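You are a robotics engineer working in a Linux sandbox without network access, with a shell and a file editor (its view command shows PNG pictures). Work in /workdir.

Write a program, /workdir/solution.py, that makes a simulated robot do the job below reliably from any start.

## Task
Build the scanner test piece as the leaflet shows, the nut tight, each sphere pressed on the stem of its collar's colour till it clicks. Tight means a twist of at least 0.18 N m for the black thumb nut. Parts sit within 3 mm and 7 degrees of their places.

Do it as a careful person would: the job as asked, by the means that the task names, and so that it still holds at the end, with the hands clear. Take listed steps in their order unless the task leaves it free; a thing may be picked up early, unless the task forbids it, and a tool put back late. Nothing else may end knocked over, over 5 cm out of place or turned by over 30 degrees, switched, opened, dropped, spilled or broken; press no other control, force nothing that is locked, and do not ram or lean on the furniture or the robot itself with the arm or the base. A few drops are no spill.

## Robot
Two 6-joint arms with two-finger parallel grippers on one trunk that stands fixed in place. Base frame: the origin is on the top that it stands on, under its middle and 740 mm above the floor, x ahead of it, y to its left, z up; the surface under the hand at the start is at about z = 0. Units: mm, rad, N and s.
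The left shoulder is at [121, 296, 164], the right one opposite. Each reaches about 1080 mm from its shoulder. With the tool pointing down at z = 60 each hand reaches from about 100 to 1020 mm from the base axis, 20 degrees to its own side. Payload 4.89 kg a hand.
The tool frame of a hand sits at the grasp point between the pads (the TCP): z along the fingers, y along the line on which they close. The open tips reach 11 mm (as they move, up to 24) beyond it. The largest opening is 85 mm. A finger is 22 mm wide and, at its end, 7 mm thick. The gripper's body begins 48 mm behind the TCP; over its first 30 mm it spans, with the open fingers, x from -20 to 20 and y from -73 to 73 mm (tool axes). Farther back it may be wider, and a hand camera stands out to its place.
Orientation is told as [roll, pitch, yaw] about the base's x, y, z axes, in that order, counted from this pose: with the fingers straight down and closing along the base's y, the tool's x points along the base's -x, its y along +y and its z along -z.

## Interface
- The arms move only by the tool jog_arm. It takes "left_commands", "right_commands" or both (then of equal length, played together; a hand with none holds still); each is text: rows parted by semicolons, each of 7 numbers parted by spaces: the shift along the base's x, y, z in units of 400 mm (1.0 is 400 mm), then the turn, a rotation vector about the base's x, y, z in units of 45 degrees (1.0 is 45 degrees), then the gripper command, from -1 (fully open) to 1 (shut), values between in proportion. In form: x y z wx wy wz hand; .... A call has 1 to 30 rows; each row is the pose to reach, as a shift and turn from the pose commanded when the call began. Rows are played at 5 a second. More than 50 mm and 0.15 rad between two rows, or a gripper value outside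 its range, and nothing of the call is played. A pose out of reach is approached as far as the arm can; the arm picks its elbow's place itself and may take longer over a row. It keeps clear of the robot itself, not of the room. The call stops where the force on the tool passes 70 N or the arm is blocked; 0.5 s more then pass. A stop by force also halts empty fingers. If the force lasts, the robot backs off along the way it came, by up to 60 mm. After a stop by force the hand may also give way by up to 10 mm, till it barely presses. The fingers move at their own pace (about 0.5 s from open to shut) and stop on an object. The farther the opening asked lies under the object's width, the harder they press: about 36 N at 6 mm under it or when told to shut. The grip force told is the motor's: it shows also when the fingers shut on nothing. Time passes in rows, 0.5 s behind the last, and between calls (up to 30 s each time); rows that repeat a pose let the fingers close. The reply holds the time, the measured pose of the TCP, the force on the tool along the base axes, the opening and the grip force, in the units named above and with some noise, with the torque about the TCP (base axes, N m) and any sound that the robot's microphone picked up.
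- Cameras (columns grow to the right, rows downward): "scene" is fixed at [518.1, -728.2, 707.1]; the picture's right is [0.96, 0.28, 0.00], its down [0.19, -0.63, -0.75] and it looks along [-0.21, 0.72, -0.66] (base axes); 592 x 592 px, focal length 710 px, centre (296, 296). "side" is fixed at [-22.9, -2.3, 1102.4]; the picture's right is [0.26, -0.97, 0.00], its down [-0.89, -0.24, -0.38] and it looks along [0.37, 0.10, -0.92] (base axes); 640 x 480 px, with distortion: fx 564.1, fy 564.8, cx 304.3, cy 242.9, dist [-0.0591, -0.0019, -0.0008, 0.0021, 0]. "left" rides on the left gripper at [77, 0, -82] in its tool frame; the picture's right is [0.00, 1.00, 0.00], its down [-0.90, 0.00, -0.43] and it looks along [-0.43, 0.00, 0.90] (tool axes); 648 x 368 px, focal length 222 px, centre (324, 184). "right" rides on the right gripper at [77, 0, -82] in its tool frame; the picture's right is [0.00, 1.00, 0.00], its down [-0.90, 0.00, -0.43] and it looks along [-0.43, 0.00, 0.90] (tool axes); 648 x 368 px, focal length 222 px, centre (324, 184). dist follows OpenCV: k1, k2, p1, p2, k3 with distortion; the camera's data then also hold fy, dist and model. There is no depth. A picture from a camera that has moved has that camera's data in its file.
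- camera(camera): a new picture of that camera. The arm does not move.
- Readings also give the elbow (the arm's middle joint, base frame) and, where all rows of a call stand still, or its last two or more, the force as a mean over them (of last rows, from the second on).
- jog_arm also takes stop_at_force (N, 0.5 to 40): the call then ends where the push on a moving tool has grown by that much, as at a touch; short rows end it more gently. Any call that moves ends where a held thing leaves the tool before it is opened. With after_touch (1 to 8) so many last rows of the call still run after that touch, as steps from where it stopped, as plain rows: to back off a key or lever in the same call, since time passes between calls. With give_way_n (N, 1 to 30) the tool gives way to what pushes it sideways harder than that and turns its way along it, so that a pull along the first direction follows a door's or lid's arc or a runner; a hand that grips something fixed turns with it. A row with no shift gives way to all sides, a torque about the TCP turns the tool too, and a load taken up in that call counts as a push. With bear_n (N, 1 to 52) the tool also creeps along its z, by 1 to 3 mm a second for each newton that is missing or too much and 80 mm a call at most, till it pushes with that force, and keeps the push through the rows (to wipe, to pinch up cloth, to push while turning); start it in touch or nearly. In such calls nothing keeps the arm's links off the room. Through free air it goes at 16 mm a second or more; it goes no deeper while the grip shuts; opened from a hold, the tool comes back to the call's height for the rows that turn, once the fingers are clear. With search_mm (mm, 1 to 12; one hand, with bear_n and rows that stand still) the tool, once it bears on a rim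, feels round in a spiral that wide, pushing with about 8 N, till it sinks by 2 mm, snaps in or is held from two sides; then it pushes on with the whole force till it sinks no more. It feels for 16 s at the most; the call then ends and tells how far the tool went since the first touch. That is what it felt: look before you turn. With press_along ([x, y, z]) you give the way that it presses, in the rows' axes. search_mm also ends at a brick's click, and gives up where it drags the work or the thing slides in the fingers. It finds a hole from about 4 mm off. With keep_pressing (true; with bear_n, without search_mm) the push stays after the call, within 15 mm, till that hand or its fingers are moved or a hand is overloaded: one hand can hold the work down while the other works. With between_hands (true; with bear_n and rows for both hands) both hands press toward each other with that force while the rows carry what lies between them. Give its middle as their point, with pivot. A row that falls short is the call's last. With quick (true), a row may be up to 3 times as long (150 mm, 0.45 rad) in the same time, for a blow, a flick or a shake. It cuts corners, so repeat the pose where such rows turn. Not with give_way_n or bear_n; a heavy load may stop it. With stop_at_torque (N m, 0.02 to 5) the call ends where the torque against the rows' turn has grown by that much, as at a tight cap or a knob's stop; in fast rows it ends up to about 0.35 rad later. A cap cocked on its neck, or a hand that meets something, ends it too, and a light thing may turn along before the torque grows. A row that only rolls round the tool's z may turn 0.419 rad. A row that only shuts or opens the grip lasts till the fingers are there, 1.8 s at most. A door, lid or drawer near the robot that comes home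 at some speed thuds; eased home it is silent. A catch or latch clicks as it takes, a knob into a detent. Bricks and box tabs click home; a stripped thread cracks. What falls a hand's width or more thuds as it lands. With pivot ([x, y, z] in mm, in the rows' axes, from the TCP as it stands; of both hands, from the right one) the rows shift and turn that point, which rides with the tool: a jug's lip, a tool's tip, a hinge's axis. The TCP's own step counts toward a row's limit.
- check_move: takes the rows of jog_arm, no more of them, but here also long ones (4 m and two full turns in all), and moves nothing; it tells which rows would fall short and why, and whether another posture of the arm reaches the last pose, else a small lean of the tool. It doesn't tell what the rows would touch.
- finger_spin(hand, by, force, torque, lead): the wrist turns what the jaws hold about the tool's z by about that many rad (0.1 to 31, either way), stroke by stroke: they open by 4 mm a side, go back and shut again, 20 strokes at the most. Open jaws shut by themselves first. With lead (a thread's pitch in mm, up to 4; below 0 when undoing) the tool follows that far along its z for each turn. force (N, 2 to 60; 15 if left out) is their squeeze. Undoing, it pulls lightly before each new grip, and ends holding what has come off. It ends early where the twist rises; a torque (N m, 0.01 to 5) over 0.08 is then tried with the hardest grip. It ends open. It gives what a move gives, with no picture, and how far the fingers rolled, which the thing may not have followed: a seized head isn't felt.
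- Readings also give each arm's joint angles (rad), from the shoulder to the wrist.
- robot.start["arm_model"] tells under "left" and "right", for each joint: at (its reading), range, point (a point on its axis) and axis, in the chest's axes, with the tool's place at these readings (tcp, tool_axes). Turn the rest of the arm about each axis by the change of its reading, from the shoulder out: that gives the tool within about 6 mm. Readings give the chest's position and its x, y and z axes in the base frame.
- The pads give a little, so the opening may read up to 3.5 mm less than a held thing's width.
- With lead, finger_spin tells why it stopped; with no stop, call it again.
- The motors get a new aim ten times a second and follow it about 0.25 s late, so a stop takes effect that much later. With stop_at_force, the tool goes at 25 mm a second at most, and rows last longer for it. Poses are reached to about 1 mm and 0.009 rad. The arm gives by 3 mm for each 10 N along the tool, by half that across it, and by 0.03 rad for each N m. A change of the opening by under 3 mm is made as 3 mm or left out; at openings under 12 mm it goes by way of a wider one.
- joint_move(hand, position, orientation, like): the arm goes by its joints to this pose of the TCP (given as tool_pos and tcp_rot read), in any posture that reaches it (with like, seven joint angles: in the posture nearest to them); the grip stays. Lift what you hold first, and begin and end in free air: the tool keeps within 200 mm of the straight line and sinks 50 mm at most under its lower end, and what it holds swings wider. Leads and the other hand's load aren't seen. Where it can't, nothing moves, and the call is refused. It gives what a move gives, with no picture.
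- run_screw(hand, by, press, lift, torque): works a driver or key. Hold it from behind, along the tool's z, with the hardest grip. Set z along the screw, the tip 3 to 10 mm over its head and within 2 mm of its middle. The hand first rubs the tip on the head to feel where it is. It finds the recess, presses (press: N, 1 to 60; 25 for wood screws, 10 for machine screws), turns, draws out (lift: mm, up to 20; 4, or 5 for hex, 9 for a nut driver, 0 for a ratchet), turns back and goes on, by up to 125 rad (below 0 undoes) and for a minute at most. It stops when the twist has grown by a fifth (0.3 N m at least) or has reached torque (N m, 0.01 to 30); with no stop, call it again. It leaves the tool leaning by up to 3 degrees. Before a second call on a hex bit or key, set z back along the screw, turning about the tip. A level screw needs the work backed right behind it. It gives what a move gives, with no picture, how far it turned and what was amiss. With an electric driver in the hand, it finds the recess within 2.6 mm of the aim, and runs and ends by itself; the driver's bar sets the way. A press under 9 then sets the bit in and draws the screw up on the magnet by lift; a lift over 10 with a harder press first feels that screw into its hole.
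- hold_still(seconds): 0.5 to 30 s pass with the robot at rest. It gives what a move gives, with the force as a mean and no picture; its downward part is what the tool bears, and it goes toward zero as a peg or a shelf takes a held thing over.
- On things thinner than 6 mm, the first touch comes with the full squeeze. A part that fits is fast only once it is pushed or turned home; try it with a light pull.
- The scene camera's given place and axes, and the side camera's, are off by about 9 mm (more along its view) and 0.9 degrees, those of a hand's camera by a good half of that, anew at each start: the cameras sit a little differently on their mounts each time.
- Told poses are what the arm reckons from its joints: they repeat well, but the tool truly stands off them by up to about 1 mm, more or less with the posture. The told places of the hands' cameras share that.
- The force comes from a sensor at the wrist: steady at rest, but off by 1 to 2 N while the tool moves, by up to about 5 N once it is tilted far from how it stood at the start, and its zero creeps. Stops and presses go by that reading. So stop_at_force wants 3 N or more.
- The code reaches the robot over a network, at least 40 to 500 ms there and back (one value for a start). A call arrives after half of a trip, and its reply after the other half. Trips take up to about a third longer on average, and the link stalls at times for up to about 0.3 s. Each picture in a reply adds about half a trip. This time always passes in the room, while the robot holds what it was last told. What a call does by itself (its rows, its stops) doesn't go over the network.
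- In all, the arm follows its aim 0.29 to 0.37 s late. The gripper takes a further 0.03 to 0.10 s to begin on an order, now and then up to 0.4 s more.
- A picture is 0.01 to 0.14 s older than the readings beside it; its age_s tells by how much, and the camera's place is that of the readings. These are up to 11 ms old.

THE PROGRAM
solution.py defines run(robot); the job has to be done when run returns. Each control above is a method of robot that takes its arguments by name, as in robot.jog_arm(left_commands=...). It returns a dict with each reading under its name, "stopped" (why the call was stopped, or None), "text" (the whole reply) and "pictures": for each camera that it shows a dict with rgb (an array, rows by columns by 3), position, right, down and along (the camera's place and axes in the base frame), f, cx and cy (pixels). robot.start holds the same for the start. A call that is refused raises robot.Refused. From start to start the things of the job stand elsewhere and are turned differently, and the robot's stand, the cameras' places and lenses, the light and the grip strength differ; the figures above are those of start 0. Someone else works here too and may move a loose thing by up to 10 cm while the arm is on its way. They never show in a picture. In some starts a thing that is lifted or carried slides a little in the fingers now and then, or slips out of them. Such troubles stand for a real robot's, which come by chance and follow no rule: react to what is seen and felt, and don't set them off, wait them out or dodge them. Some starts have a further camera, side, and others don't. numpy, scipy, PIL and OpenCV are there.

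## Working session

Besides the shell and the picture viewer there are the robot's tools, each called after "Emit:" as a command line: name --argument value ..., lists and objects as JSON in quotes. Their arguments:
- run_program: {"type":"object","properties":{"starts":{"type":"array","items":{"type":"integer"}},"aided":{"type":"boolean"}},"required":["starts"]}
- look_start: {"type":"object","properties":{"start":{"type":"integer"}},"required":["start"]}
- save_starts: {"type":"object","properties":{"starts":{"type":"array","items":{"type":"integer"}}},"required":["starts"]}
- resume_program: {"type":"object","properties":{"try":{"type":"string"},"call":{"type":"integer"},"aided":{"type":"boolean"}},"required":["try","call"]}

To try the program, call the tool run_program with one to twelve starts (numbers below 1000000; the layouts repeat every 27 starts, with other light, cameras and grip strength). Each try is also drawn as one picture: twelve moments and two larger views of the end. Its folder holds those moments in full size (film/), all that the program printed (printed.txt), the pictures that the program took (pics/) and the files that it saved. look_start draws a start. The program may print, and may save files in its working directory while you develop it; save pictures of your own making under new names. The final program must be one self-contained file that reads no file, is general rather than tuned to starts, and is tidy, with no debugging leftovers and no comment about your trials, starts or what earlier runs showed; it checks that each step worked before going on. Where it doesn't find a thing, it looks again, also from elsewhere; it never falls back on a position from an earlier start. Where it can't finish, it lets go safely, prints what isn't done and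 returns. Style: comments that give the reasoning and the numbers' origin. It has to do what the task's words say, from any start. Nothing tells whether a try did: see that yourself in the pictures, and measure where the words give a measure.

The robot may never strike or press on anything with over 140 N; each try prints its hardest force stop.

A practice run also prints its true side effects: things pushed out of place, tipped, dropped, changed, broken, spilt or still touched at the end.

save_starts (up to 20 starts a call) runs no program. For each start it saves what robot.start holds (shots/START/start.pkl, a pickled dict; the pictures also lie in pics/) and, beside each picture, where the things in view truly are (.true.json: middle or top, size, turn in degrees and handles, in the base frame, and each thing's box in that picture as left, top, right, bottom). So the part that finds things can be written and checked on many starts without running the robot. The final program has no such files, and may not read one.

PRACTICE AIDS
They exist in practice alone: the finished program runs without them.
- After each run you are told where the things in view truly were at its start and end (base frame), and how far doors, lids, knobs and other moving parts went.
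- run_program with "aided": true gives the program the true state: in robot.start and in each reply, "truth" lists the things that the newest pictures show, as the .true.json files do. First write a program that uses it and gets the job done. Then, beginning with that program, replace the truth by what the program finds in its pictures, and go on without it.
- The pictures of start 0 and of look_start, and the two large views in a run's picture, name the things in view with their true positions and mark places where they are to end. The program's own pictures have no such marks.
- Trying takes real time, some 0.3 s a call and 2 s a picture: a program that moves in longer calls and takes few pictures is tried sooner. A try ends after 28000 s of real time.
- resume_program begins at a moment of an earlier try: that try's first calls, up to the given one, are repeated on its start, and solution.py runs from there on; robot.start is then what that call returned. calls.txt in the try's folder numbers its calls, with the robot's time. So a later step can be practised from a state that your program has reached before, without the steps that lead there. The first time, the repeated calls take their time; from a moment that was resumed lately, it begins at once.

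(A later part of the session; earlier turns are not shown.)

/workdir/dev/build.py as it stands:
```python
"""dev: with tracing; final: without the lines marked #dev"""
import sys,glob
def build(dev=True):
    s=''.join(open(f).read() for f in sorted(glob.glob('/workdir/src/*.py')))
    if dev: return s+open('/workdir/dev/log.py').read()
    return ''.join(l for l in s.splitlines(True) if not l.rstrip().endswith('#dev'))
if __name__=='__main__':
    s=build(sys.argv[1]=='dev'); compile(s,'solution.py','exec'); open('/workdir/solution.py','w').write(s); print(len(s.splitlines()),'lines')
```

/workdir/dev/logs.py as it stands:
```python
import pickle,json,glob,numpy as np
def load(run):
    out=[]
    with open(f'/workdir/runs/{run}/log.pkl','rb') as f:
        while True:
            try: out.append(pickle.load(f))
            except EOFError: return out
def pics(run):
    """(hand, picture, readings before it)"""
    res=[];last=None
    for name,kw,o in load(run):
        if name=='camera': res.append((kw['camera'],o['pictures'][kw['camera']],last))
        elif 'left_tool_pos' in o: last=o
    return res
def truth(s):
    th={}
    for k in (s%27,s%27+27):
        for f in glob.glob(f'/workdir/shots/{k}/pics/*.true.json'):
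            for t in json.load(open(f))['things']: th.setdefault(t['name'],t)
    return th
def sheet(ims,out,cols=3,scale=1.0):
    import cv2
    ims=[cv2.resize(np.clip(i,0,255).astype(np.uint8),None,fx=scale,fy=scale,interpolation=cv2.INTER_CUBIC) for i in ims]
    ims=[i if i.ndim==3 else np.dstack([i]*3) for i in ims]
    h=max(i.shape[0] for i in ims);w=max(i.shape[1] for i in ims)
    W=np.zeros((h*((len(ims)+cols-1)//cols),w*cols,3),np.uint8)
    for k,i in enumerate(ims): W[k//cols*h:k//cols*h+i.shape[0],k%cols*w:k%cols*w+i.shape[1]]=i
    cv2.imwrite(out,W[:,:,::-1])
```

```bash
cd /workdir; cat src/60_job.py
```

```text
# ------------------------------------------------------- moving and looking

SIDES = {'left': 1, 'right': -1}
PARK = (340, 430, 300)        # where the left hand waits; the right one mirrors it
PARK_AHEAD = (530, 290, 300)  # or here, to let the other hand reach in close to this arm's foot
# Where the left camera surveys from, as x, y, z, yaw and pitch; the right one mirrors it.
# They show the base from all round and at several rolls, as the calibration needs.
SURVEY = [(330, 400, 290, 0, 0), (330, 350, 280, 45, 0), (330, 130, 290, 0, 0), (330, -20, 270, -90, 0),
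          (280, 60, 270, 90, 10), (210, 170, 290, 0, 25), (250, 390, 290, 0, 25), (400, 350, 280, -45, 25)]
SEARCH_SPOTS = flat_grid((150, 320, 480), (-480, -300, -110, 110, 300, 480), 15).reshape(-1, 3)
# The least likeness of a true part; look-alikes stay about a fifth under it.
LIKE = {'plate': 0.52, 'nut': 0.37, 'cone': 0.45, 'stem': 0.4, 'sphere': 0.3}
FAINT = 0.6   # this share of it will do where the part is expected, or is yet to be seen close up


class Scene:
    """The things on the table, and how the hands go and look for them."""

    def __init__(self, robot):
        self.robot = robot
        self.arms = {hand: Arm(robot, hand) for hand in SIDES}
        self.room = Room(self.arms)
        self.base, self.parts = make_base(), make_parts()
        self.boards = [make_board(False), make_board(True)]

    @property
    def things(self):
        return [thing for thing in self.room.things if thing.pose is not None]

    @property
    def placed_parts(self):
        return [part for part in self.parts if part.pose is not None]

    def park(self, arm, spot=PARK):
        pose = frame(DOWN, np.multiply(spot, (1, SIDES[arm.hand], 1)))
        if length(arm.aim[:3, 3] - pose[:3, 3]) > 10:
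            self.room.go(arm, pose)

    def take_turn(self, arm):
        """Only one arm works at a time; the other waits out of its way."""
        self.park(self.room.other(arm))
        return arm

    def arms_for(self, place):
        """The arm on that side first."""
        return sorted(self.arms.values(), key=lambda arm: -SIDES[arm.hand] * place[1])

    def snap(self, arm):
        if arm.load:
            arm.load[0].pose = arm.tool @ arm.load[1]
        picture = self.robot.camera(camera=arm.hand)['pictures'][arm.hand]
        return View(arm, picture, links(arm.hand, arm.joints)[1][:5] + self.room.other(arm).rods() + TRUNK)

    def look(self, target, back=85, arm=None, **wishes):
        """A picture of the target from the best place that this arm, or either, gets to."""
        for arm in [arm] if arm else self.arms_for(target):
            for pose in itertools.islice(lookouts(self.room, self.take_turn(arm), target, back, **wishes), 3):
                with contextlib.suppress(Trouble):
                    self.room.go(arm, pose)
                    return self.snap(arm)
        raise Trouble('no place to look from')

    def close_ups(self, part):
        views, axis = [], part.pose[:3, 2] if part.kind in ('stem', 'sphere') else None
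        for _ in range(2):
            views.append(self.look(part.place, earlier=views, axis=axis, skip=(part,)))
        return views

    def mind_unseen(self):
        """Keeps the arms above any part whose place is not known."""
        heights = [BOARD_TOP + np.ptp(part.skin[:, 2]) + 8 for part in self.parts if part.pose is None]
        self.room.unseen = Thing('unseen', [Block(250, 700, 0, max(heights))], shift(450 * X)) if heights else None

    def tour(self, rise):
        """Pictures from the survey's places, or so far over them; finds the base and calibrates on it."""
        views = []
        for hand, side in SIDES.items():
            arm = self.take_turn(self.arms[hand])
            for x, y, z, yaw, pitch in SURVEY:
                rotation = turn(np.radians(side * yaw) * Z) @ turn(np.radians(pitch) * Y) @ DOWN
                self.room.go(arm, frame(rotation, (x, side * y, z + rise) - rotation @ CAMERA[:3, 3]), 85)
                views.append(self.snap(arm))
            arm.mount, arm.cast = np.eye(4), colour_cast(views[-len(SURVEY):])
        for view in views:
            view.develop()
        rough = find_base(views)
        for arm in self.arms.values():
            self.base.pose = calibrate([view for view in views if view.arm is arm], rough)
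        return views

    def survey(self):
        """Finds the room and all that is in it."""
        # Till they are seen, the walls and the leaflet are taken to be as near as they can be.
        leaflet = make_leaflet(360)
        leaflet.pose = shift(425 * X) @ LEAFLET_LEAN
        self.room.walls, self.room.things = np.array([645.0, 580.0]), [leaflet]
        self.mind_unseen()
        for arm in self.arms.values():
            arm.line(shift(max(320 - arm.aim[2, 3], 0) * Z) @ arm.aim, in_air=True)
        try:
            views = self.tour(0)
        except Trouble as trouble:
            print(f'Once more: {trouble}.')
            views = self.tour(30)
        self.room.walls, leaflet = find_walls(views), make_leaflet()
        leaflet.pose = find_leaflet(views, self.room.walls[0])
        for board, side in zip(self.boards, (-1, 1)):
            board.pose = find_board(board, views, side)
        self.room.things = [self.base, leaflet, *self.boards, *self.parts]
        for part in self.parts:
            part.last_seen = self.boards[part.kind in ('stem', 'sphere')].place
            self.recognise(part, views, LIKE[part.kind])
        for part in self.parts:
            if part.pose is None:
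                self.inspect(part, views)
        self.mind_unseen()

    def recognise(self, part, views, least, rejected=()):
        """Tries the spots that hint at the part, and takes the best if it is alike enough."""
        part.pose, matches = None, []
        known = [thing for thing in self.things if thing not in (self.base, *self.boards)]
        for spot in clues(part, views, self.base, known)[:8]:
            score, pose = match(part, spot, views, self.base, self.things)
            # One close look may have been aimed badly, but hardly two.
            if sum(length(apply(pose, part.middle) - place) < 25 for place in rejected) < 2:
                matches.append((score, pose))
                if score > 1.15 * LIKE[part.kind]:
                    break
        if matches:
            score, pose = max(matches, key=lambda pair: pair[0])
            part.last_seen, part.pose = apply(pose, part.middle), pose if score > least else None
        note('recognise', part.name, np.round([m[0] for m in matches], 2), part.pose is not None and where(part))  #dev

    def inspect(self, part, older=()):
        """Measures the part's pose in two close-ups, and returns them.

        If it is not where it was, it is looked for: there first, then farther and farther off.
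        """
        views, rejected, doubtful = [], [], [(0.75 * LIKE[part.kind], None, None)]
        near = (part.last_seen if part.pose is None else part.place) * (1, 1, 0) + 15 * Z
        spots = [near, near, near, *sorted(SEARCH_SPOTS, key=lambda spot: length(spot - near))]
        while spots and len(rejected) < 10:
            if part.pose is None and (views or older):
                self.recognise(part, [*older, *views], FAINT * LIKE[part.kind], rejected)
            self.mind_unseen()
            if part.pose is None:
                older = ()   # they may show it where it no longer is
                with contextlib.suppress(Trouble):
                    # A sphere that stands on its collar shows its colour only from the side.
                    axis = Z if part.kind == 'sphere' and len(spots) % 2 else None
                    views.append(self.look(spots.pop(0), 150, earlier=views[-1:], axis=axis))
                continue
            close, part.last_seen = self.close_ups(part), part.place
            pose = fit(part, part.pose, close, others=self.things)
            score, part.pose = max((likeness(part, pose, close, self.things)[0], pose),
                                   match(part, apply(part.pose, part.marked.middle), close, self.base, self.things),
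                                   key=lambda pair: pair[0])
            note('inspect', part.name, score, where(part), part.place - part.last_seen); keep('inspect', part, close)  #dev
            part.pose = rested(part, way_up(part, part.pose, close, self.things))
            if score > LIKE[part.kind]:
                return close
            rejected.append(part.last_seen)
            doubtful.append((score, part.pose, close))
            views, part.pose = views + close, None
        # With nothing better anywhere, a near miss is the part in a poor light.
        _, part.pose, close = max(doubtful, key=lambda entry: entry[0])
        self.mind_unseen()
        if close is None:
            raise Trouble(f'the {part.name} was not found')
        return close

    def base_from(self, view, guess=None):
        """The base's pose in this picture, if enough dots show. The base and its load are noted there."""
        seen = base_in(view, self.base.pose if guess is None else guess, self.placed_parts)
        if seen is not None:
            pose = level(*seen[:2, 3], 0, yaw_of(seen))
            for part in self.parts:
                if part.seated:
                    part.pose = pose @ inverse(self.base.pose) @ part.pose
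            self.base.pose = pose
        return seen

    def locate_base(self, arm):
        """Looks at the base from above, and for it if it has been moved."""
        views = []
        for _ in range(4):
            views.append(self.look(self.base.place, 150, arm, earlier=views, skip=(self.base, *self.parts)))
            if self.base_from(views[-1]) is not None:
                return
            if len(views) > 1 and self.base_from(views[-1], find_base(views)) is not None:
                self.base_from(views[-1])
                return
        raise Trouble('the base was not found')


# ----------------------------------------------------------------- the job

THREAD_PITCH, THREAD_LENGTH = 1.25, 7.5   # M8; the nut drops on the stud to this far over its seat
NUT_TWIST = 0.28                          # N m; half as much again as is asked for
SEATED = 3.5    # mm from the seat; the errors of picture and arm stay under it, and a rim is twice as high
ATTEMPTS = 15   # for each part


class Job(Scene):
    """Takes each part from where it lies to its seat."""

    def holder(self):
        return next((arm for arm in self.arms.values() if arm.load), None)

    def stem_for(self, sphere):
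        return next(part for part in self.parts if part.kind == 'stem' and part.colour == sphere.colour)

    def free_arms(self, part, spots):
        """The arms in turn, each with the other one out of its way."""
        for spot, arm in itertools.product(spots, self.arms_for(part.place)):
            try:
                self.park(self.room.other(arm), spot)
            except Trouble:
                continue
            yield arm

    def plan_grasp(self, part):
        """The arm and its hold; failing one that can seat the part, one that can bring it into the open."""
        for goal, spots in ((self.base.pose @ part.seat, [PARK]), (None, [PARK, PARK_AHEAD])):
            for arm in self.free_arms(part, spots):
                _, held, tool, opening = choose_hold(self.room, arm, part, goal)
                if held is not None:
                    return arm, held, tool, opening
        self.shove(part)
        raise Trouble(f'the {part.name} had to be pushed into the open')

    def shove(self, part):
        """Pushes a part that no fingers can get round, after a new look at its neighbours."""
        for other in self.placed_parts:
            if other is not part and not other.seated and length(other.place - part.place) < 70:
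                self.inspect(other)
        for arm in self.free_arms(part, [PARK, PARK_AHEAD]):
            tool, move = choose_push(self.room, arm, part)
            if tool is not None:
                part.shunned.append(tool)
                self.room.go(arm, tool @ shift(-APPROACH * Z), 0)
                if self.reach(arm, tool):
                    arm.line(shift(move) @ tool, step=3, stop_at_force=5)   # slowly, or it would roll on
                    arm.line(shift(-4 * unit(move)) @ arm.tool)
                    part.pose = shift((arm.tool[:3, 3] - tool[:3, 3]) * (1, 1, 0) - 4 * unit(move)) @ part.pose
                    note('shoved', part.name, arm.tool[:3, 3] - tool[:3, 3], arm.force)  #dev
                self.let_go(arm, 0)
                return
        raise Trouble(f'no hand can get at the {part.name}')

    def fetch(self, part, views):
        """Takes the part that these close-ups show in a hand."""
        arm, held, tool, opening = self.plan_grasp(part)
        part.shunned.append(tool)   # should it come to another try, that is made otherwise
        self.room.go(arm, tool @ shift(-APPROACH * Z), opening)
        # The last picture counts most: it shares the arm's error with the grasp.
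        view, grasp = self.snap(arm), inverse(part.pose) @ tool
        pose = fit(part, part.pose, views + [view], others=self.things, reaches=(2, 1.2, 1))
        pose = fit(part, pose, [view], (0.6, 0.6, 0.6, 0, 0, 0), others=self.things, reaches=(1.5, 1))
        score = likeness(part, pose, [view], self.things)[0]
        note('pregrasp', part.name, score, apply(pose, part.middle) - part.place, np.degrees(angle(pose[:3, 2], part.pose[:3, 2]))); keep('pregrasp', part, [view], pose)  #dev
        if score < FAINT * LIKE[part.kind]:
            raise Trouble(f'the {part.name} is no longer where it was')
        part.pose, tool = pose, pose @ grasp
        # Fingers that shut with a tip on top of something would wedge the hand against it.
        if self.reach(arm, tool) and self.shows(self.snap(arm), part) > FAINT * min(LIKE[part.kind], score):
            arm.play([arm.tool if arm.force[2] > 3 else arm.aim] * 4, 0)
        note('shut', arm.gap, arm.tool[:3, 3] - tool[:3, 3], arm.force)  #dev
        if arm.opening or not arm.grips(part):
            self.let_go(arm, opening)
            raise Trouble(f'the fingers missed the {part.name}')
        # The fingers centre it between them, whatever the picture said.
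        arm.load = part, shift((inverse(arm.tool) @ tool)[:3, 3] * (1, 0, 1)) @ held
        arm.taken_at, part.fast = tool, False
        if not self.reach(arm, shift(LIFT * Z) @ arm.aim, 12) and arm.grips(part):
            self.let_go(arm, opening)
            raise Trouble(f'the {part.name} is stuck')

    def shows(self, view, part):
        """The part's likeness where it is thought to be, give or take a mm."""
        pose = fit(part, part.pose, [view], (0.6, 0.6, 0.6, 0, 0, 0), others=self.things, reaches=(1.5, 1))
        note('shows', part.name, likeness(part, pose, [view], self.things)[0], apply(pose, part.middle) - part.place); keep('shows', part, [view], pose)  #dev
< truncated lines 285-310 >
        def handy(place):
            part.pose = place[0] @ held
            return any(choose_hold(self.room, other, part, self.base.pose @ part.seat)[1] is not None
                       for other in self.arms_for(part.place))

        tool, opening = next(filter(handy, places), places[0])
        self.room.go(arm, shift(LIFT * Z) @ tool)
        arm.line(shift(-4 * Z) @ tool, step=3, stop_at_force=4)
        part.pose = arm.tool @ held
        note('aside', part.name, where(part), arm.tool[:3, 3] - tool[:3, 3])  #dev
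        self.let_go(arm, opening)

    def measure_load(self, view):
        """Fits the held part's pose in the fingers; returns how far it has slid or pivoted there."""
        arm, (part, held) = view.arm, view.arm.load
        was = part.pose
        anchor = view.tool @ shift(apply(held, part.grip_point))
        # Flat pads leave a ball free to roll any way, all else only about their line.
        loose = 0.1 if part.kind == 'sphere' else 0.01
        spread = (1, 0.5, 1, loose, 0.05, loose)
        # It slides down between the pads: as they stand now, as they stood when they took it, or in between.
        downs = -unit(along(view.tool[2, :3], arm.taken_at[2, :3], 0.35) * (1, 0, 1)) @ view.tool[:3, :3].T
        slides = (downs[:, None] * np.arange(3, 22, 1.5)[:, None]).reshape(-1, 3)
        slide = shift(slides[np.argmax(likeness(part, was, [view], offsets=slides))])
        poses = [fit(part, move @ was, [view], spread, move @ anchor, reaches=(3, 2, 1.2, 1, 1))
                 for move in (np.eye(4), slide)]
        # Along the line of sight, a wrong place may look up to a third better than the true one.
        scores = [likeness(part, pose, [view])[0] for pose in poses]
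        score, part.pose = max(scores), poses[int(scores[1] > 1.4 * scores[0])]
        change = inverse(anchor) @ part.pose @ inverse(was) @ anchor  #dev
        note('in hand', part.name, score, change[:3, 3], np.degrees(turn_vector(change[:3, :3])), np.array(scores)); keep('hand', part, [view])  #dev
        if score < FAINT * LIKE[part.kind]:
            raise Awkward(f'the {part.name} could not be made out in the fingers')
        arm.load = part, inverse(view.tool) @ part.pose
        return length(apply(part.pose, part.skin) - apply(was, part.skin)).max()

    def seat_from(self, view, part):
        """The seat as this picture has it, or None where it shows too little."""
        base = self.base_from(view)
        if part.kind != 'sphere':
            return None if base is None else base @ part.seat
        # A stem leans a little in its socket, so a sphere is aimed at the stem itself.
        stem = self.stem_for(part)
        upright = (self.base.pose if base is None else base) @ stem.seat
        pose = fit(stem, upright, [view], (0.4, 0.4, 0.2, 0.012, 0.012, 0), upright, self.things, (3, 2, 1.2, 1))
        score, seat = likeness(stem, pose, [view], self.things)[0], inverse(stem.seat) @ part.seat
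        note('stem', base is not None, score, (pose @ seat - upright @ seat)[:3, 3]); keep('stem', stem, [view], pose)  #dev
        return pose @ seat if score > FAINT * LIKE['stem'] else None

    def hover(self, arm):
        """Brings the held part over its seat; returns the tool's pose with it seated, and the opening."""
        part, located = arm.load[0], False
        rise = part.entry + HOVER
        for _ in range(5):
            seat = self.base.pose @ part.seat
            stances = Stances(self.room, arm, part, spun(part, seat), arm.load[1], rise)
            _, tool, opening = stances.best()
            if tool is None:
                _, tool, opening = stances.best(least=-3)   # if the part has pivoted, some of the arm's play may go
            if tool is None or not arm.grips(part):
                break
            self.room.go(arm, shift(rise * Z) @ tool)
            view = self.snap(arm)
            if self.measure_load(view) > 5:
                continue   # the hand has to stand otherwise
            pose, seen = part.pose, self.seat_from(view, part)
            if seen is None and located and part.kind == 'sphere':
                self.stem_for(part).seated = False
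                raise Trouble(f'the stem for the {part.name} was not seen in its socket')
            if seen is not None or located:
                return aligned(part, pose, seat if seen is None else seen) @ inverse(arm.load[1]), opening
            self.locate_base(arm)
            located = True
        raise Awkward(f'the {part.name} cannot be set in as it is held')

    def deliver(self, arm):
        """Carries the held part to its seat, sets it in and lets go."""
        part, snaps = arm.load[0], arm.snaps
        tool, opening = self.hover(arm)
        part.shunned.append(tool)
        play = shift((THREAD_LENGTH if part.kind == 'nut' else 0) * Z)
        arm.line(shift((part.entry + 4) * Z) @ tool, step=10)
        # A stem or the cone that is half way in drops the rest, so an unseen slide does no harm.
        over, leeway = self.lower(arm, play @ tool), part.entry / 2 if part.kind in ('stem', 'cone') else SEATED
        if over > leeway:
            # It bears on a rim: let the hand feel round for the hole.
            arm.play([arm.aim] * 2, bear_n=8, search_mm=4, press_along=[0, 0, -1])
            note('search', arm.tool[:3, 3] - tool[:3, 3], arm.force)  #dev
            over = self.lower(arm, play @ tool)
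        if not -SEATED < over <= leeway and arm.snaps == snaps:
            arm.line(shift((tool[2, 3] + part.entry + HOVER - arm.aim[2, 3]) * Z) @ arm.aim, step=10)
            raise Awkward(f'the {part.name} did not go on')
        if part.kind == 'sphere':
            # With more force than this, the ball slides in the fingers.
            part.fast = arm.snaps > snaps or self.press(arm, (16, 24))
        part.pose = play @ aligned(part, part.pose, self.base.pose @ part.seat)
        self.let_go(arm, opening)
        self.confirm(part, [self.snap(arm)])
        part.shunned.clear()

    @staticmethod
    def lower(arm, tool):
        """Lowers the hand till it bears on something; returns how far that is over this pose."""
        for force in (5, 5, 7, 9):
            arm.line(shift((tool[2, 3] - 2 * SEATED - arm.aim[2, 3]) * Z) @ arm.aim, step=2, stop_at_force=force)
            note('lower', force, arm.tool[:3, 3] - tool[:3, 3], arm.force)  #dev
            if not arm.grips(arm.load[0]):
                raise Awkward(f'the {arm.load[0].name} came out of the fingers')
            over = arm.tool[2, 3] - tool[2, 3]
            if over < (2.5 if force == 5 else SEATED):
                break
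            arm.play([arm.tool])   # goes along with a chamfer's push to the side
        return over

    @staticmethod
    def press(arm, forces):
        """Pushes straight down, harder and harder; whether a snap was heard."""
        snaps = arm.snaps
        for force in forces:
            # The arm gives 0.3 mm for each N; 3 mm more are for the snap and for slack.
            arm.line(shift(-(0.3 * force + 3) * Z) @ arm.tool, step=1, rest=1, stop_at_force=force)
            note('press', force, arm.tool[:3, 3], arm.force, arm.snaps - snaps)  #dev
            if arm.snaps > snaps:
                return True
        return False

    def on_seat(self, part, pose):
        """Whether this pose is the part's seat; a nut that is not yet tight may be anywhere on its thread."""
        local = inverse(self.base.pose @ part.seat) @ pose
        offset = apply(local, part.middle) - part.middle
        if part.kind == 'nut' and not part.fast:
            offset[2] -= np.clip(offset[2], 0, THREAD_LENGTH)
        return length(offset) < SEATED and tilt_of(local) < np.radians(10 if part.kind == 'sphere' else 7)

    def sits(self, part, views, share):
        """Whether the pictures show the part on its seat, with this share of its usual likeness."""
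        pose = fit(part, part.pose, views, (1.5, 1.5, 2, 0.1, 0.1, 0.1), others=self.things, reaches=(4, 3, 2, 1.2))
        score = likeness(part, pose, views, self.things)[0]
        note('set', part.name, len(views), score, apply(pose, part.middle) - part.place, np.degrees(tilt_of(pose))); keep('set', part, views, pose)  #dev
        return score > share * LIKE[part.kind] and self.on_seat(part, pose)

    def confirm(self, part, views):
        """Checks a part in these pictures, and in close-ups if they leave a doubt."""
        part.seated = self.sits(part, views, 0.85) or self.sits(part, self.close_ups(part), FAINT)
        if not part.seated:
            raise Trouble(f'the {part.name} is not on its seat')

    def stand_over(self, part, beyond_tips, opening=None):
        """Brings a hand upright over a seated part; returns the arm, its pose to work from, and the opening."""
        depth = tip_reach(part.width if opening is None else opening) + beyond_tips
        held = frame(DOWN, depth * Z) @ shift(-part.grip_point)
        for arm in sorted(self.arms.values(), key=lambda arm: length(arm.tool[:3, 3] - part.place)):
            stances = Stances(self.room, self.take_turn(arm), part, spun(part, part.pose), held, 0)
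            stances.cost += np.nan_to_num(abs(stances.joints[:, 5]))   # leaves the wrist room for its strokes
            _, tool, wide = stances.best()
            if tool is not None:
                grasp = inverse(part.pose) @ tool
                self.room.go(arm, tool @ shift(-APPROACH * Z), wide if opening is None else opening)
                if self.base_from(self.snap(arm)) is None:
                    self.locate_base(arm)
                    self.room.go(arm, part.pose @ grasp @ shift(-APPROACH * Z))
                return arm, part.pose @ grasp, arm.opening
        raise Trouble(f'no hand can stand over the {part.name}')

    def tighten(self, nut):
        """Spins the nut down its stud till the twist rises to what is asked."""
        arm, tool, opening = self.stand_over(nut, -9)
        home = (self.base.pose @ nut.seat @ inverse(nut.pose) @ tool)[2, 3]   # the tool's height with the nut down
        if self.reach(arm, tool):
            # The hand follows the thread down, so a nut that only spins ends this too.
            for _ in range(8):
                reply = arm.call(self.robot.finger_spin, hand=arm.hand, by=31, lead=THREAD_PITCH, torque=NUT_TWIST)
                note('spin', reply['stopped'], reply['fingers rolled'], arm.tool[:3, 3] - tool[:3, 3], arm.force)  #dev
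                nut.fast = 'torque asked for' in (reply['stopped'] or '')
                if reply['stopped'] or arm.tool[2, 3] < home - 3:
                    break
            arm.aim = arm.tool.copy()
            nut.pose = shift((0 if nut.fast else max(arm.tool[2, 3] - home, 0)) * Z) @ self.base.pose @ nut.seat
        self.let_go(arm, opening)
        self.confirm(nut, [self.snap(arm)])
        if not nut.fast:
            raise Trouble('the nut is not tight yet')

    def push_home(self, sphere):
        """Presses on top of the ball with the shut fingertips."""
        arm, tool, _ = self.stand_over(sphere, sphere.width / 2, 0)
        arm.line(shift(-3 * Z) @ tool, step=3, stop_at_force=5)
        sphere.fast = self.press(arm, (18, 26, 36))   # push fits take 30 N at the most
        self.let_go(arm, 0)
        self.confirm(sphere, [self.snap(arm)])
        if not sphere.fast:
            raise Trouble(f'the {sphere.name} did not click')

    def work_on(self, part):
        """Takes a part through its steps, from wherever it was left."""
        if not part.seated and not self.holder():
            views = self.inspect(part)
            part.seated = self.on_seat(part, part.pose)
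            if not part.seated:
                self.fetch(part, views)
        if not part.seated:
            self.deliver(self.holder())
        if not part.done:
            (self.tighten if part.kind == 'nut' else self.push_home)(part)

    def review(self):
        """Looks the finished piece over from three sides."""
        views = []
        for _ in range(3):
            views.append(self.look(self.base.place + 40 * Z, 150, earlier=views, skip=(self.base, *self.parts)))
            self.base_from(views[-1])
        for part in self.parts:
            if part.kind != 'plate':   # the nut holds the plates, and hides much of them
                self.confirm(part, views)

    def empty_hand(self, unless=None):
        """Puts down what a hand holds, but for this part; notes a part that has slipped out."""
        arm = self.holder()
        if arm and arm.gap < 3:
            part = arm.load[0]
            print(f'The {part.name} slipped out of the fingers.')
            part.last_seen, part.pose, arm.load = arm.tool[:3, 3], None, None
        elif arm and arm.load[0] is not unless:
            self.set_aside(arm)

    def next_part(self, attempts):
        """The first one that is not done. Stems, and spheres, go on in any order: a stubborn one lets others by."""
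        undone = [part for part in self.parts if not part.done]
        if undone and undone[0].kind in ('stem', 'sphere'):
            return min((part for part in undone if part.kind == undone[0].kind), key=lambda part: attempts[part] // 3)
        return next(iter(undone), None)

    def build(self):
        """Works on part after part, till all are done; a trouble only makes it look again."""
        attempts, awkward, last = collections.Counter(), False, None
        while True:
            part = self.next_part(attempts)
            attempts[part] += 1
            if attempts[part] > ATTEMPTS:
                raise Trouble(f'the {part.name} could not be fitted' if part else 'the piece could not be looked over')
            try:
                self.empty_hand(None if awkward else part)
                awkward = False
                if part is None:
                    return self.review()
                self.work_on(part)
            except Trouble as trouble:
                print(f'Once more: {trouble}.')
                note('TROUBLE', trouble)  #dev
                # The same trouble twice running will not go away with the hold as it is, either.
                awkward = awkward or isinstance(trouble, Awkward) or str(trouble) == last
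                last = str(trouble)

    def stand_clear(self):
        """Puts down what is still held, and takes both hands away."""
        with contextlib.suppress(Trouble):
            self.empty_hand()
        for arm in sorted(self.arms.values(), key=lambda arm: arm.tool[2, 3]):
            with contextlib.suppress(Trouble):
                self.park(arm)


def run(robot):
    robot = _Logged(robot)  #dev
    job = Job(robot)
    try:
        job.survey()
        job.build()
        print('The test piece is built.')
    except Trouble as trouble:
        undone = ', '.join(part.name for part in job.parts if not part.done)
        print(f'Stopped: {trouble}. Not done: {undone or "the last look at the piece"}.')
    finally:
        job.stand_clear()
```

```bash
cd /workdir; cat dev/lib.py; ls runs/025_start111 runs/025_start111/pics | head -80; cat runs/025_start111/printed.txt; cat runs/025_start114/printed.txt; ls runs/025_start114/pics
```

```text
import sys,glob,types,time
sys.path[:0]=['/workdir/dev']
from logs import *
from build import build
open('/tmp/sol_dev.py','w').write(build()); sys.path.insert(0,'/tmp')
import sol_dev as S
from sol_dev import *
np.set_printoptions(precision=2,suppress=True,linewidth=200)
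class R0:
    def __init__(s,start): s.start=start
def views_of(run,limit=None):
    L=load(run); arms={h:Arm(R0(L[0][2]),h) for h in ('left','right')}; V=[]
    for name,kw,o in L:
        if name=='camera':
            a=arms[kw['camera']]; b=arms['left' if a.hand=='right' else 'right']
            V.append(View(a,o['pictures'][a.hand],links(a.hand,a.joints)[1][:5]+b.rods()+TRUNK))
            if len(V)==limit: break
        elif 'left_tool_pos' in o:
            for a in arms.values(): a.read(o)
    return arms,V
PAL=np.array([(128,128,128),(90,170,140),(255,255,255),(0,0,0),(255,0,0),(255,128,0),(255,255,0),(0,255,0),(0,0,255),(200,0,200)],np.uint8)
NAMES={'thumb nut':'black thumb nut','cone':'gauge cone',**{f'{c} sphere':f'{c} collar sphere' for c in COLOURS}}
def tname(p): return NAMES.get(p.name,p.name)
def prep(run,limit=12):
    arms,V=views_of(run,limit)
    for a in arms.values(): a.cast=colour_cast([v for v in V[:12] if v.arm is a])
    for v in V: v.develop()
    base=make_base(); b=find_base(V[:12])
    for a in arms.values(): base.pose=calibrate([v for v in V[:12] if v.arm is a],b)
    for v in V[12:]: v.develop()
    return arms,V,base
def overlay(view,things,others=(),k=3,crop=None,poses=None):
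    im=cv2.resize(view.rgb,None,fx=k,fy=k,interpolation=cv2.INTER_CUBIC); allp=[]
    for n,t in enumerate(things):
        pose=poses[n] if poses else t.pose
        if pose is None: continue
        P=view.project(Edges(t,pose,view,others).points); allp.append(P)
        for u,v in P:
            if u>-999: cv2.circle(im,(int(round((u+.5)*k*16-8)),int(round((v+.5)*k*16-8))),14,(255,0,255),-1,cv2.LINE_AA,4)
    if crop:
        c=(view.project(apply(poses[0] if poses else things[0].pose,things[0].middle))*k).astype(int); im=np.pad(im,((crop,crop),(crop,crop),(0,0)))
        c=np.clip(c,0,(648*k,368*k)); im=im[c[1]:c[1]+2*crop,c[0]:c[0]+2*crop]
    return im
class A0:
    def __init__(s,d): s.hand,s.mount,s.cast,s.gap,s.tool,s.load=d['hand'],d['mount'],d['cast'],d['gap'],d['tool'],None
def kept(run,tags=None,name=None):
    """records with .views rebuilt, .part and .things at their poses"""
    L=load(run); out=[]
    with open(f'/workdir/runs/{run}/keep.pkl','rb') as f:
        while True:
            try: r=pickle.load(f)
            except EOFError: break
            if (tags and r['tag'] not in tags) or (name and name not in r['name']): continue
            V=[View(A0(d),L[d['call']][2]['pictures'][d['hand']],d['rods']) for d in r['views']]
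            parts=make_parts(); th=[make_base(),make_leaflet(),make_board(False),make_board(True),*parts]
            for t,p in zip(th,r['things'].values()): t.pose=p
            part=next(p for p in parts if p.name==r['name']); part.pose=r['pose']
            out.append(types.SimpleNamespace(tag=r['tag'],n=r['n'],run=run,views=V,part=part,load=r['load'],base=th[0],things=[t for t in th if t.pose is not None]))
    return out
def label(im,text):
    im=np.ascontiguousarray(im); cv2.putText(im,text,(4,14),0,0.45,(255,255,0),1,cv2.LINE_AA); return im
runs/025_start111:
calls.txt
film
film.png
pics
printed.txt
solution.py

runs/025_start111/pics:
000_left.json
000_left.png
000_right.json
000_right.png
000_scene.json
000_scene.png
000_side.json
000_side.png
006_left.json
006_left.png
008_left.json
008_left.png
011_left.json
011_left.png
014_left.json
014_left.png
018_left.json
018_left.png
021_left.json
021_left.png
023_left.json
023_left.png
026_left.json
026_left.png
030_right.json
030_right.png
032_right.json
032_right.png
035_right.json
035_right.png
037_right.json
037_right.png
041_right.json
041_right.png
044_right.json
044_right.png
046_right.json
046_right.png
049_right.json
049_right.png
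053_left.json
053_left.png
056_left.json
056_left.png
058_left.json
058_left.png
061_left.json
061_left.png
066_right.json
066_right.png
070_left.json
070_left.png
074_right.json
074_right.png
078_left.json
078_left.png
081_left.json
081_left.png
085_right.json
085_right.png
089_right.json
089_right.png
093_left.json
093_left.png
095_left.json
095_left.png
099_right.json
099_right.png
104_left.json
104_left.png
109_right.json
Stopped: the blue sphere was not found. Not done: large step plate, medium step plate, small step plate, thumb nut, cone, red stem, yellow stem, green stem, blue stem, red sphere, yellow sphere, green sphere, blue sphere.
Once more: too few of the dots on the base were seen.
Stopped: too few of the dots on the base were seen. Not done: large step plate, medium step plate, small step plate, thumb nut, cone, red stem, yellow stem, green stem, blue stem, red sphere, yellow sphere, green sphere, blue sphere.
000_left.json
000_left.png
000_right.json
000_right.png
000_scene.json
000_scene.png
000_side.json
000_side.png
006_left.json
006_left.png
009_left.json
009_left.png
011_left.json
011_left.png
014_left.json
014_left.png
018_left.json
018_left.png
020_left.json
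020_left.png
023_left.json
023_left.png
025_left.json
025_left.png
029_right.json
029_right.png
031_right.json
031_right.png
034_right.json
034_right.png
036_right.json
036_right.png
040_right.json
040_right.png
042_right.json
042_right.png
045_right.json
045_right.png
047_right.json
047_right.png
051_left.json
051_left.png
054_left.json
054_left.png
056_left.json
056_left.png
059_left.json
059_left.png
063_left.json
063_left.png
065_left.json
065_left.png
068_left.json
068_left.png
070_left.json
070_left.png
074_right.json
074_right.png
076_right.json
076_right.png
079_right.json
079_right.png
081_right.json
081_right.png
085_right.json
085_right.png
087_right.json
087_right.png
090_right.json
090_right.png
092_right.json
092_right.png
```

```bash
cd /workdir; cat dev/log.py dev/build.py; cat src/15_kit.py; ls dev; nproc
```

```text
# ---- development only
import pickle as _pickle, time as _time
np.set_printoptions(precision=2, suppress=True, linewidth=200)
_DEV = {'n': 0, 't': 0.0, 'trace': None, 'keep': None}
def note(*a):
    if _DEV['trace']:
        print(_DEV['n'], '%.0fs' % _DEV['t'], *[round(float(x), 2) if isinstance(x, (float, np.floating)) else x for x in a], file=_DEV['trace'], flush=True)
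def where(p): return f'{p.place.round(1)} tilt {np.degrees(tilt_of(p.pose)):.1f}'
def describe(part, held, tool, opening):
    g = apply(held, part.grip_point)
    return f'pitch {np.degrees(np.arctan2(-held[0, 2], -held[2, 2])):.0f} across {g[0]:.1f} depth {tip_reach(part.width) - g[2]:.1f} open {opening:.0f} lean {np.degrees(angle(tool[:3, 2], -Z)):.0f}'
def keep(tag, part, views, pose=None):
    if _DEV['keep']:
        _pickle.dump(dict(tag=tag, n=_DEV['n'], name=part.name, pose=part.pose if pose is None else pose, load=views[0].arm.load and views[0].arm.load[1],
                          views=[dict(call=v.call, told=v.told, tool=v.tool, gap=v.gap, rods=v.rods, hand=v.arm.hand, mount=v.arm.mount, cast=v.arm.cast) for v in views],
                          things={t.name + str(k): t.pose for k, t in enumerate(_DEV['job'].room.things)}), _DEV['keep']); _DEV['keep'].flush()
_view_init, _job_init = View.__init__, Job.__init__
def _vi(s, *a): s.call = _DEV['n']; _view_init(s, *a)
def _ji(s, *a): _DEV['job'] = s; _job_init(s, *a)
View.__init__, Job.__init__ = _vi, _ji
class _Logged:
    def __init__(s, robot):
        s._r = robot; s.start = robot.start; s.Refused = robot.Refused; s.f = None
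        if not getattr(type(robot), 'offline', False):
            s.f = open('log.pkl', 'wb'); _DEV['trace'] = open('trace.txt', 'w'); _DEV['keep'] = open('keep.pkl', 'wb'); s.put('start', {}, robot.start)
    def put(s, name, kw, o):
        if s.f:
            o = {k: (v if k != 'pictures' else {h: dict(x) for h, x in v.items() if h in ('left', 'right')}) for k, v in o.items()}
            _pickle.dump((name, kw, o), s.f); s.f.flush()
    def __getattr__(s, name):
        def call(**kw):
            o = getattr(s._r, name)(**kw); _DEV['n'] += 1; _DEV['t'] = o.get('time_s', _DEV['t']); s.put(name, kw, o)
            if o.get('stopped') and 'as much as was asked' not in o['stopped']: note('STOPPED', o['stopped'][:150])
            for line in o.get('text', '').splitlines():
                if line.startswith('heard'): note(line)
            return o
        return call
"""dev: with tracing; final: without the lines marked #dev"""
import sys,glob
def build(dev=True):
    s=''.join(open(f).read() for f in sorted(glob.glob('/workdir/src/*.py')))
    if dev: return s+open('/workdir/dev/log.py').read()
    return ''.join(l for l in s.splitlines(True) if not l.rstrip().endswith('#dev'))
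if __name__=='__main__':
    s=build(sys.argv[1]=='dev'); compile(s,'solution.py','exec'); open('/workdir/solution.py','w').write(s); print(len(s.splitlines()),'lines')


# ----------------------------------------------------------------- the kit
# Sizes were measured in calibrated close-ups and by touch. Each part's frame
# has its origin in the middle of its underside, and z up as it is to be built.

OTHER, TABLE, LIGHT, DARK, RED, ORANGE, YELLOW, GREEN, BLUE, HIDDEN = range(10)

BASE_TOP, BOARD_TOP = 23.0, 8.0
DOTS = np.c_[[(-112, 4), (-70, -48), (-66, 62), (-20, 57), (10, 20), (22, 65), (66, 55), (70, -50),
              (108, -6)], np.full(9, BASE_TOP + 0.3)]
POST, PIN = (-35.0, 0.0), (48.0, 0.0)
POST_TOP, STUD_TOP, PIN_TOP, SOCKET_TOP = 53.0, 69.0, 34.0, 40.5
# For each colour: its socket on the base, the stem's length, the sphere's radius.
COLOURS = {'red': (RED, (105, -55), 54, 12.5), 'yellow': (YELLOW, (-105, -55), 72, 15.0),
           'green': (GREEN, (105, 55), 90, 17.5), 'blue': (BLUE, (-105, 55), 108, 20.0)}
STEM_FOOT, STEM_PIN = 18.2, 7.3
NUT_BOSS, NUT_TOP = 4.5, 17.0
LEAFLET_LEAN = frame(turn(np.radians(30) * Y))


def make_base():
    pieces = [Block(130, 80, 0, BASE_TOP), Block(6, 6, BASE_TOP, POST_TOP, at=POST),
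              Round(4, POST_TOP, STUD_TOP, at=POST), Round(6, BASE_TOP, PIN_TOP, at=PIN)]
    return Thing('base', pieces + [Round(10.5, BASE_TOP, SOCKET_TOP, at=at) for _, at, _, _ in COLOURS.values()])


def make_fittings(base_pose):
    """What is coloured on the base: the brass pin and the rings round the sockets."""
    rings = [Round(15, BASE_TOP, BASE_TOP + 6, at=at) for _, at, _, _ in COLOURS.values()]
    return Thing('fittings', make_base().pieces[1:] + rings, base_pose)


def make_board(with_holders):
    pieces = [Block(130, 115, 0, BOARD_TOP)]
    if with_holders:
        pieces += [Round(10, BOARD_TOP, 24, at=(85, y)) for y in (-81, -27, 27, 81)]
        pieces += [Round(14, BOARD_TOP, 11, at=(x, y)) for x in (-80, 5) for y in (-45, 45)]
    return Thing('board', pieces)


def make_leaflet(half_width=210):
    """The leaflet and its prop, as a slab that leans back from the middle of its front edge."""
    return Thing('leaflet', [Block(85, half_width, 0, 306, at=(85, 0))])


class Part(Thing):
    """A loose part of the test piece.

    seat: its pose on the base; entry: how far above that it meets what takes it;
    width and grip_height: the highest place at which the pads can hold it.
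    """

    def __init__(self, name, kind, pieces, colour, seat, entry, width, grip_height):
        super().__init__(name, pieces)
        self.kind, self.colour, self.seat, self.entry = kind, colour, level(*seat), entry
        self.width, self.grip_point = width, grip_height * Z
        self.marked = next((piece for piece in pieces if piece.colour == colour), pieces[0])
        self.seated = self.fast = False   # it was seen on its seat; it was felt tight, or heard to click
        self.last_seen = None
        self.shunned = []                 # tool poses that did not work with it

    @property
    def done(self):
        return self.seated and (self.fast or self.kind not in ('nut', 'sphere'))


def make_parts():
    """The parts in the leaflet's order; within a step the low ones first, to keep the hand clear."""
    parts = []
    for k, (size, width) in enumerate((('large', 56), ('medium', 44), ('small', 32))):
        z = BASE_TOP + 10 * k
        pieces = [Block(width / 2, width / 2, 0, 10), Hole(6.3, 10, square=True)]
        parts.append(Part(f'{size} step plate', 'plate', pieces, None, (*POST, z), STUD_TOP - z, width, 10))
    pieces = [Round(13.8, NUT_BOSS, NUT_TOP, DARK), Round(7.5, 0, NUT_BOSS, DARK), Hole(4.2, NUT_TOP), Hole(4.2, 0, -1)]
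    parts.append(Part('thumb nut', 'nut', pieces, DARK, (*POST, POST_TOP), STUD_TOP - POST_TOP, 28, NUT_TOP))
    parts.append(Part('cone', 'cone', [Round(20.2, 0, 14, ORANGE), Round(20.2, 14, 45, ORANGE, top_radius=4.5)],
                      ORANGE, (*PIN, BASE_TOP), PIN_TOP - BASE_TOP, 40, 13))
    for name, (colour, at, tall, _) in COLOURS.items():
        pieces = [Round(7.2, STEM_FOOT, tall - STEM_PIN, colour), Round(4.7, 0, STEM_FOOT),
                  Round(2.6, tall - STEM_PIN, tall - 0.5)]
        parts.append(Part(f'{name} stem', 'stem', pieces, colour, (*at, BASE_TOP),
                          SOCKET_TOP - BASE_TOP, 15, tall - 21))
    for name, (colour, at, tall, radius) in COLOURS.items():
        pieces = [Ball(radius, 7.7 + radius), Round(9, 0, 9.5, colour)]
        parts.append(Part(f'{name} sphere', 'sphere', pieces, colour, (*at, BASE_TOP + tall - STEM_PIN),
                          STEM_PIN, 2 * radius, 7.7 + radius))
    return parts
ba0.pkl
ba0.py
base0.py
build.py
close_exp.py
col.py
cover.py
dims.py
drops.py
ed.py
exp0.py
fake.py
faults.py
fitchk.py
fitchk2.py
handov.py
kin0.py
lay.py
lib.py
log.py
logs.py
meas.py
mont.py
pole.py
room.py
show.py
starts.py
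stats.py
sum.py
survey_exp.py
t1.py
t10.py
t11.py
t12.py
t13.py
t14.py
t15.py
t16.py
t17.py
t2.py
t20.py
t21.py
t22.py
t23.py
t24.py
t25.py
t3.py
t4.py
t5.py
t6.py
t7.py
t8.py
t9.py
2
```

```bash
cd /workdir; python3 - <<'E'
import cv2,glob,numpy as np
for s in (111,114):
    fs=sorted(glob.glob(f'runs/025_start{s}/pics/*_left.png')+glob.glob(f'runs/025_start{s}/pics/*_right.png'))
    fs=[f for f in fs if '/000_' not in f][:16]
    ims=[cv2.imread(f) for f in fs]
    ims=[cv2.resize(i,None,fx=0.75,fy=0.75,interpolation=cv2.INTER_AREA) for i in ims]
    cv2.imwrite(f'v/s{s}.png',np.vstack([np.hstack(ims[i:i+4]) for i in range(0,16,4)]))
E
cat runs/025_start111/pics/006_left.json; head -30 runs/025_start111/calls.txt | cut -c1-200
```

```text
{"position": [330.2, 398.5, 288.5], "right": [-0.0007, 1.0, 0.0001], "down": [0.903, 0.0007, 0.4296], "along": [0.4296, 0.0003, -0.903], "f": 222.4, "cx": 324.0, "cy": 184.0, "age_s": 0.046}1 1.2 s jog_arm
2 2.5 s jog_arm
3 6.1 s jog_arm
4 8.1 s jog_arm
5 8.4 s camera
6 11.0 s jog_arm
7 11.3 s camera
8 14.1 s jog_arm
9 14.4 s camera
10 18.1 s jog_arm
11 18.5 s camera
12 23.8 s jog_arm
13 25.4 s jog_arm
14 25.7 s camera
15 29.4 s jog_arm
16 29.8 s camera
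17 32.3 s jog_arm
18 32.7 s camera
19 35.2 s jog_arm
20 35.6 s camera
21 39.7 s jog_arm
22 41.4 s jog_arm
23 41.8 s camera
24 44.3 s jog_arm
25 44.7 s camera
26 47.5 s jog_arm
27 47.8 s camera
28 51.6 s jog_arm
29 51.9 s camera
30 57.4 s jog_arm
```

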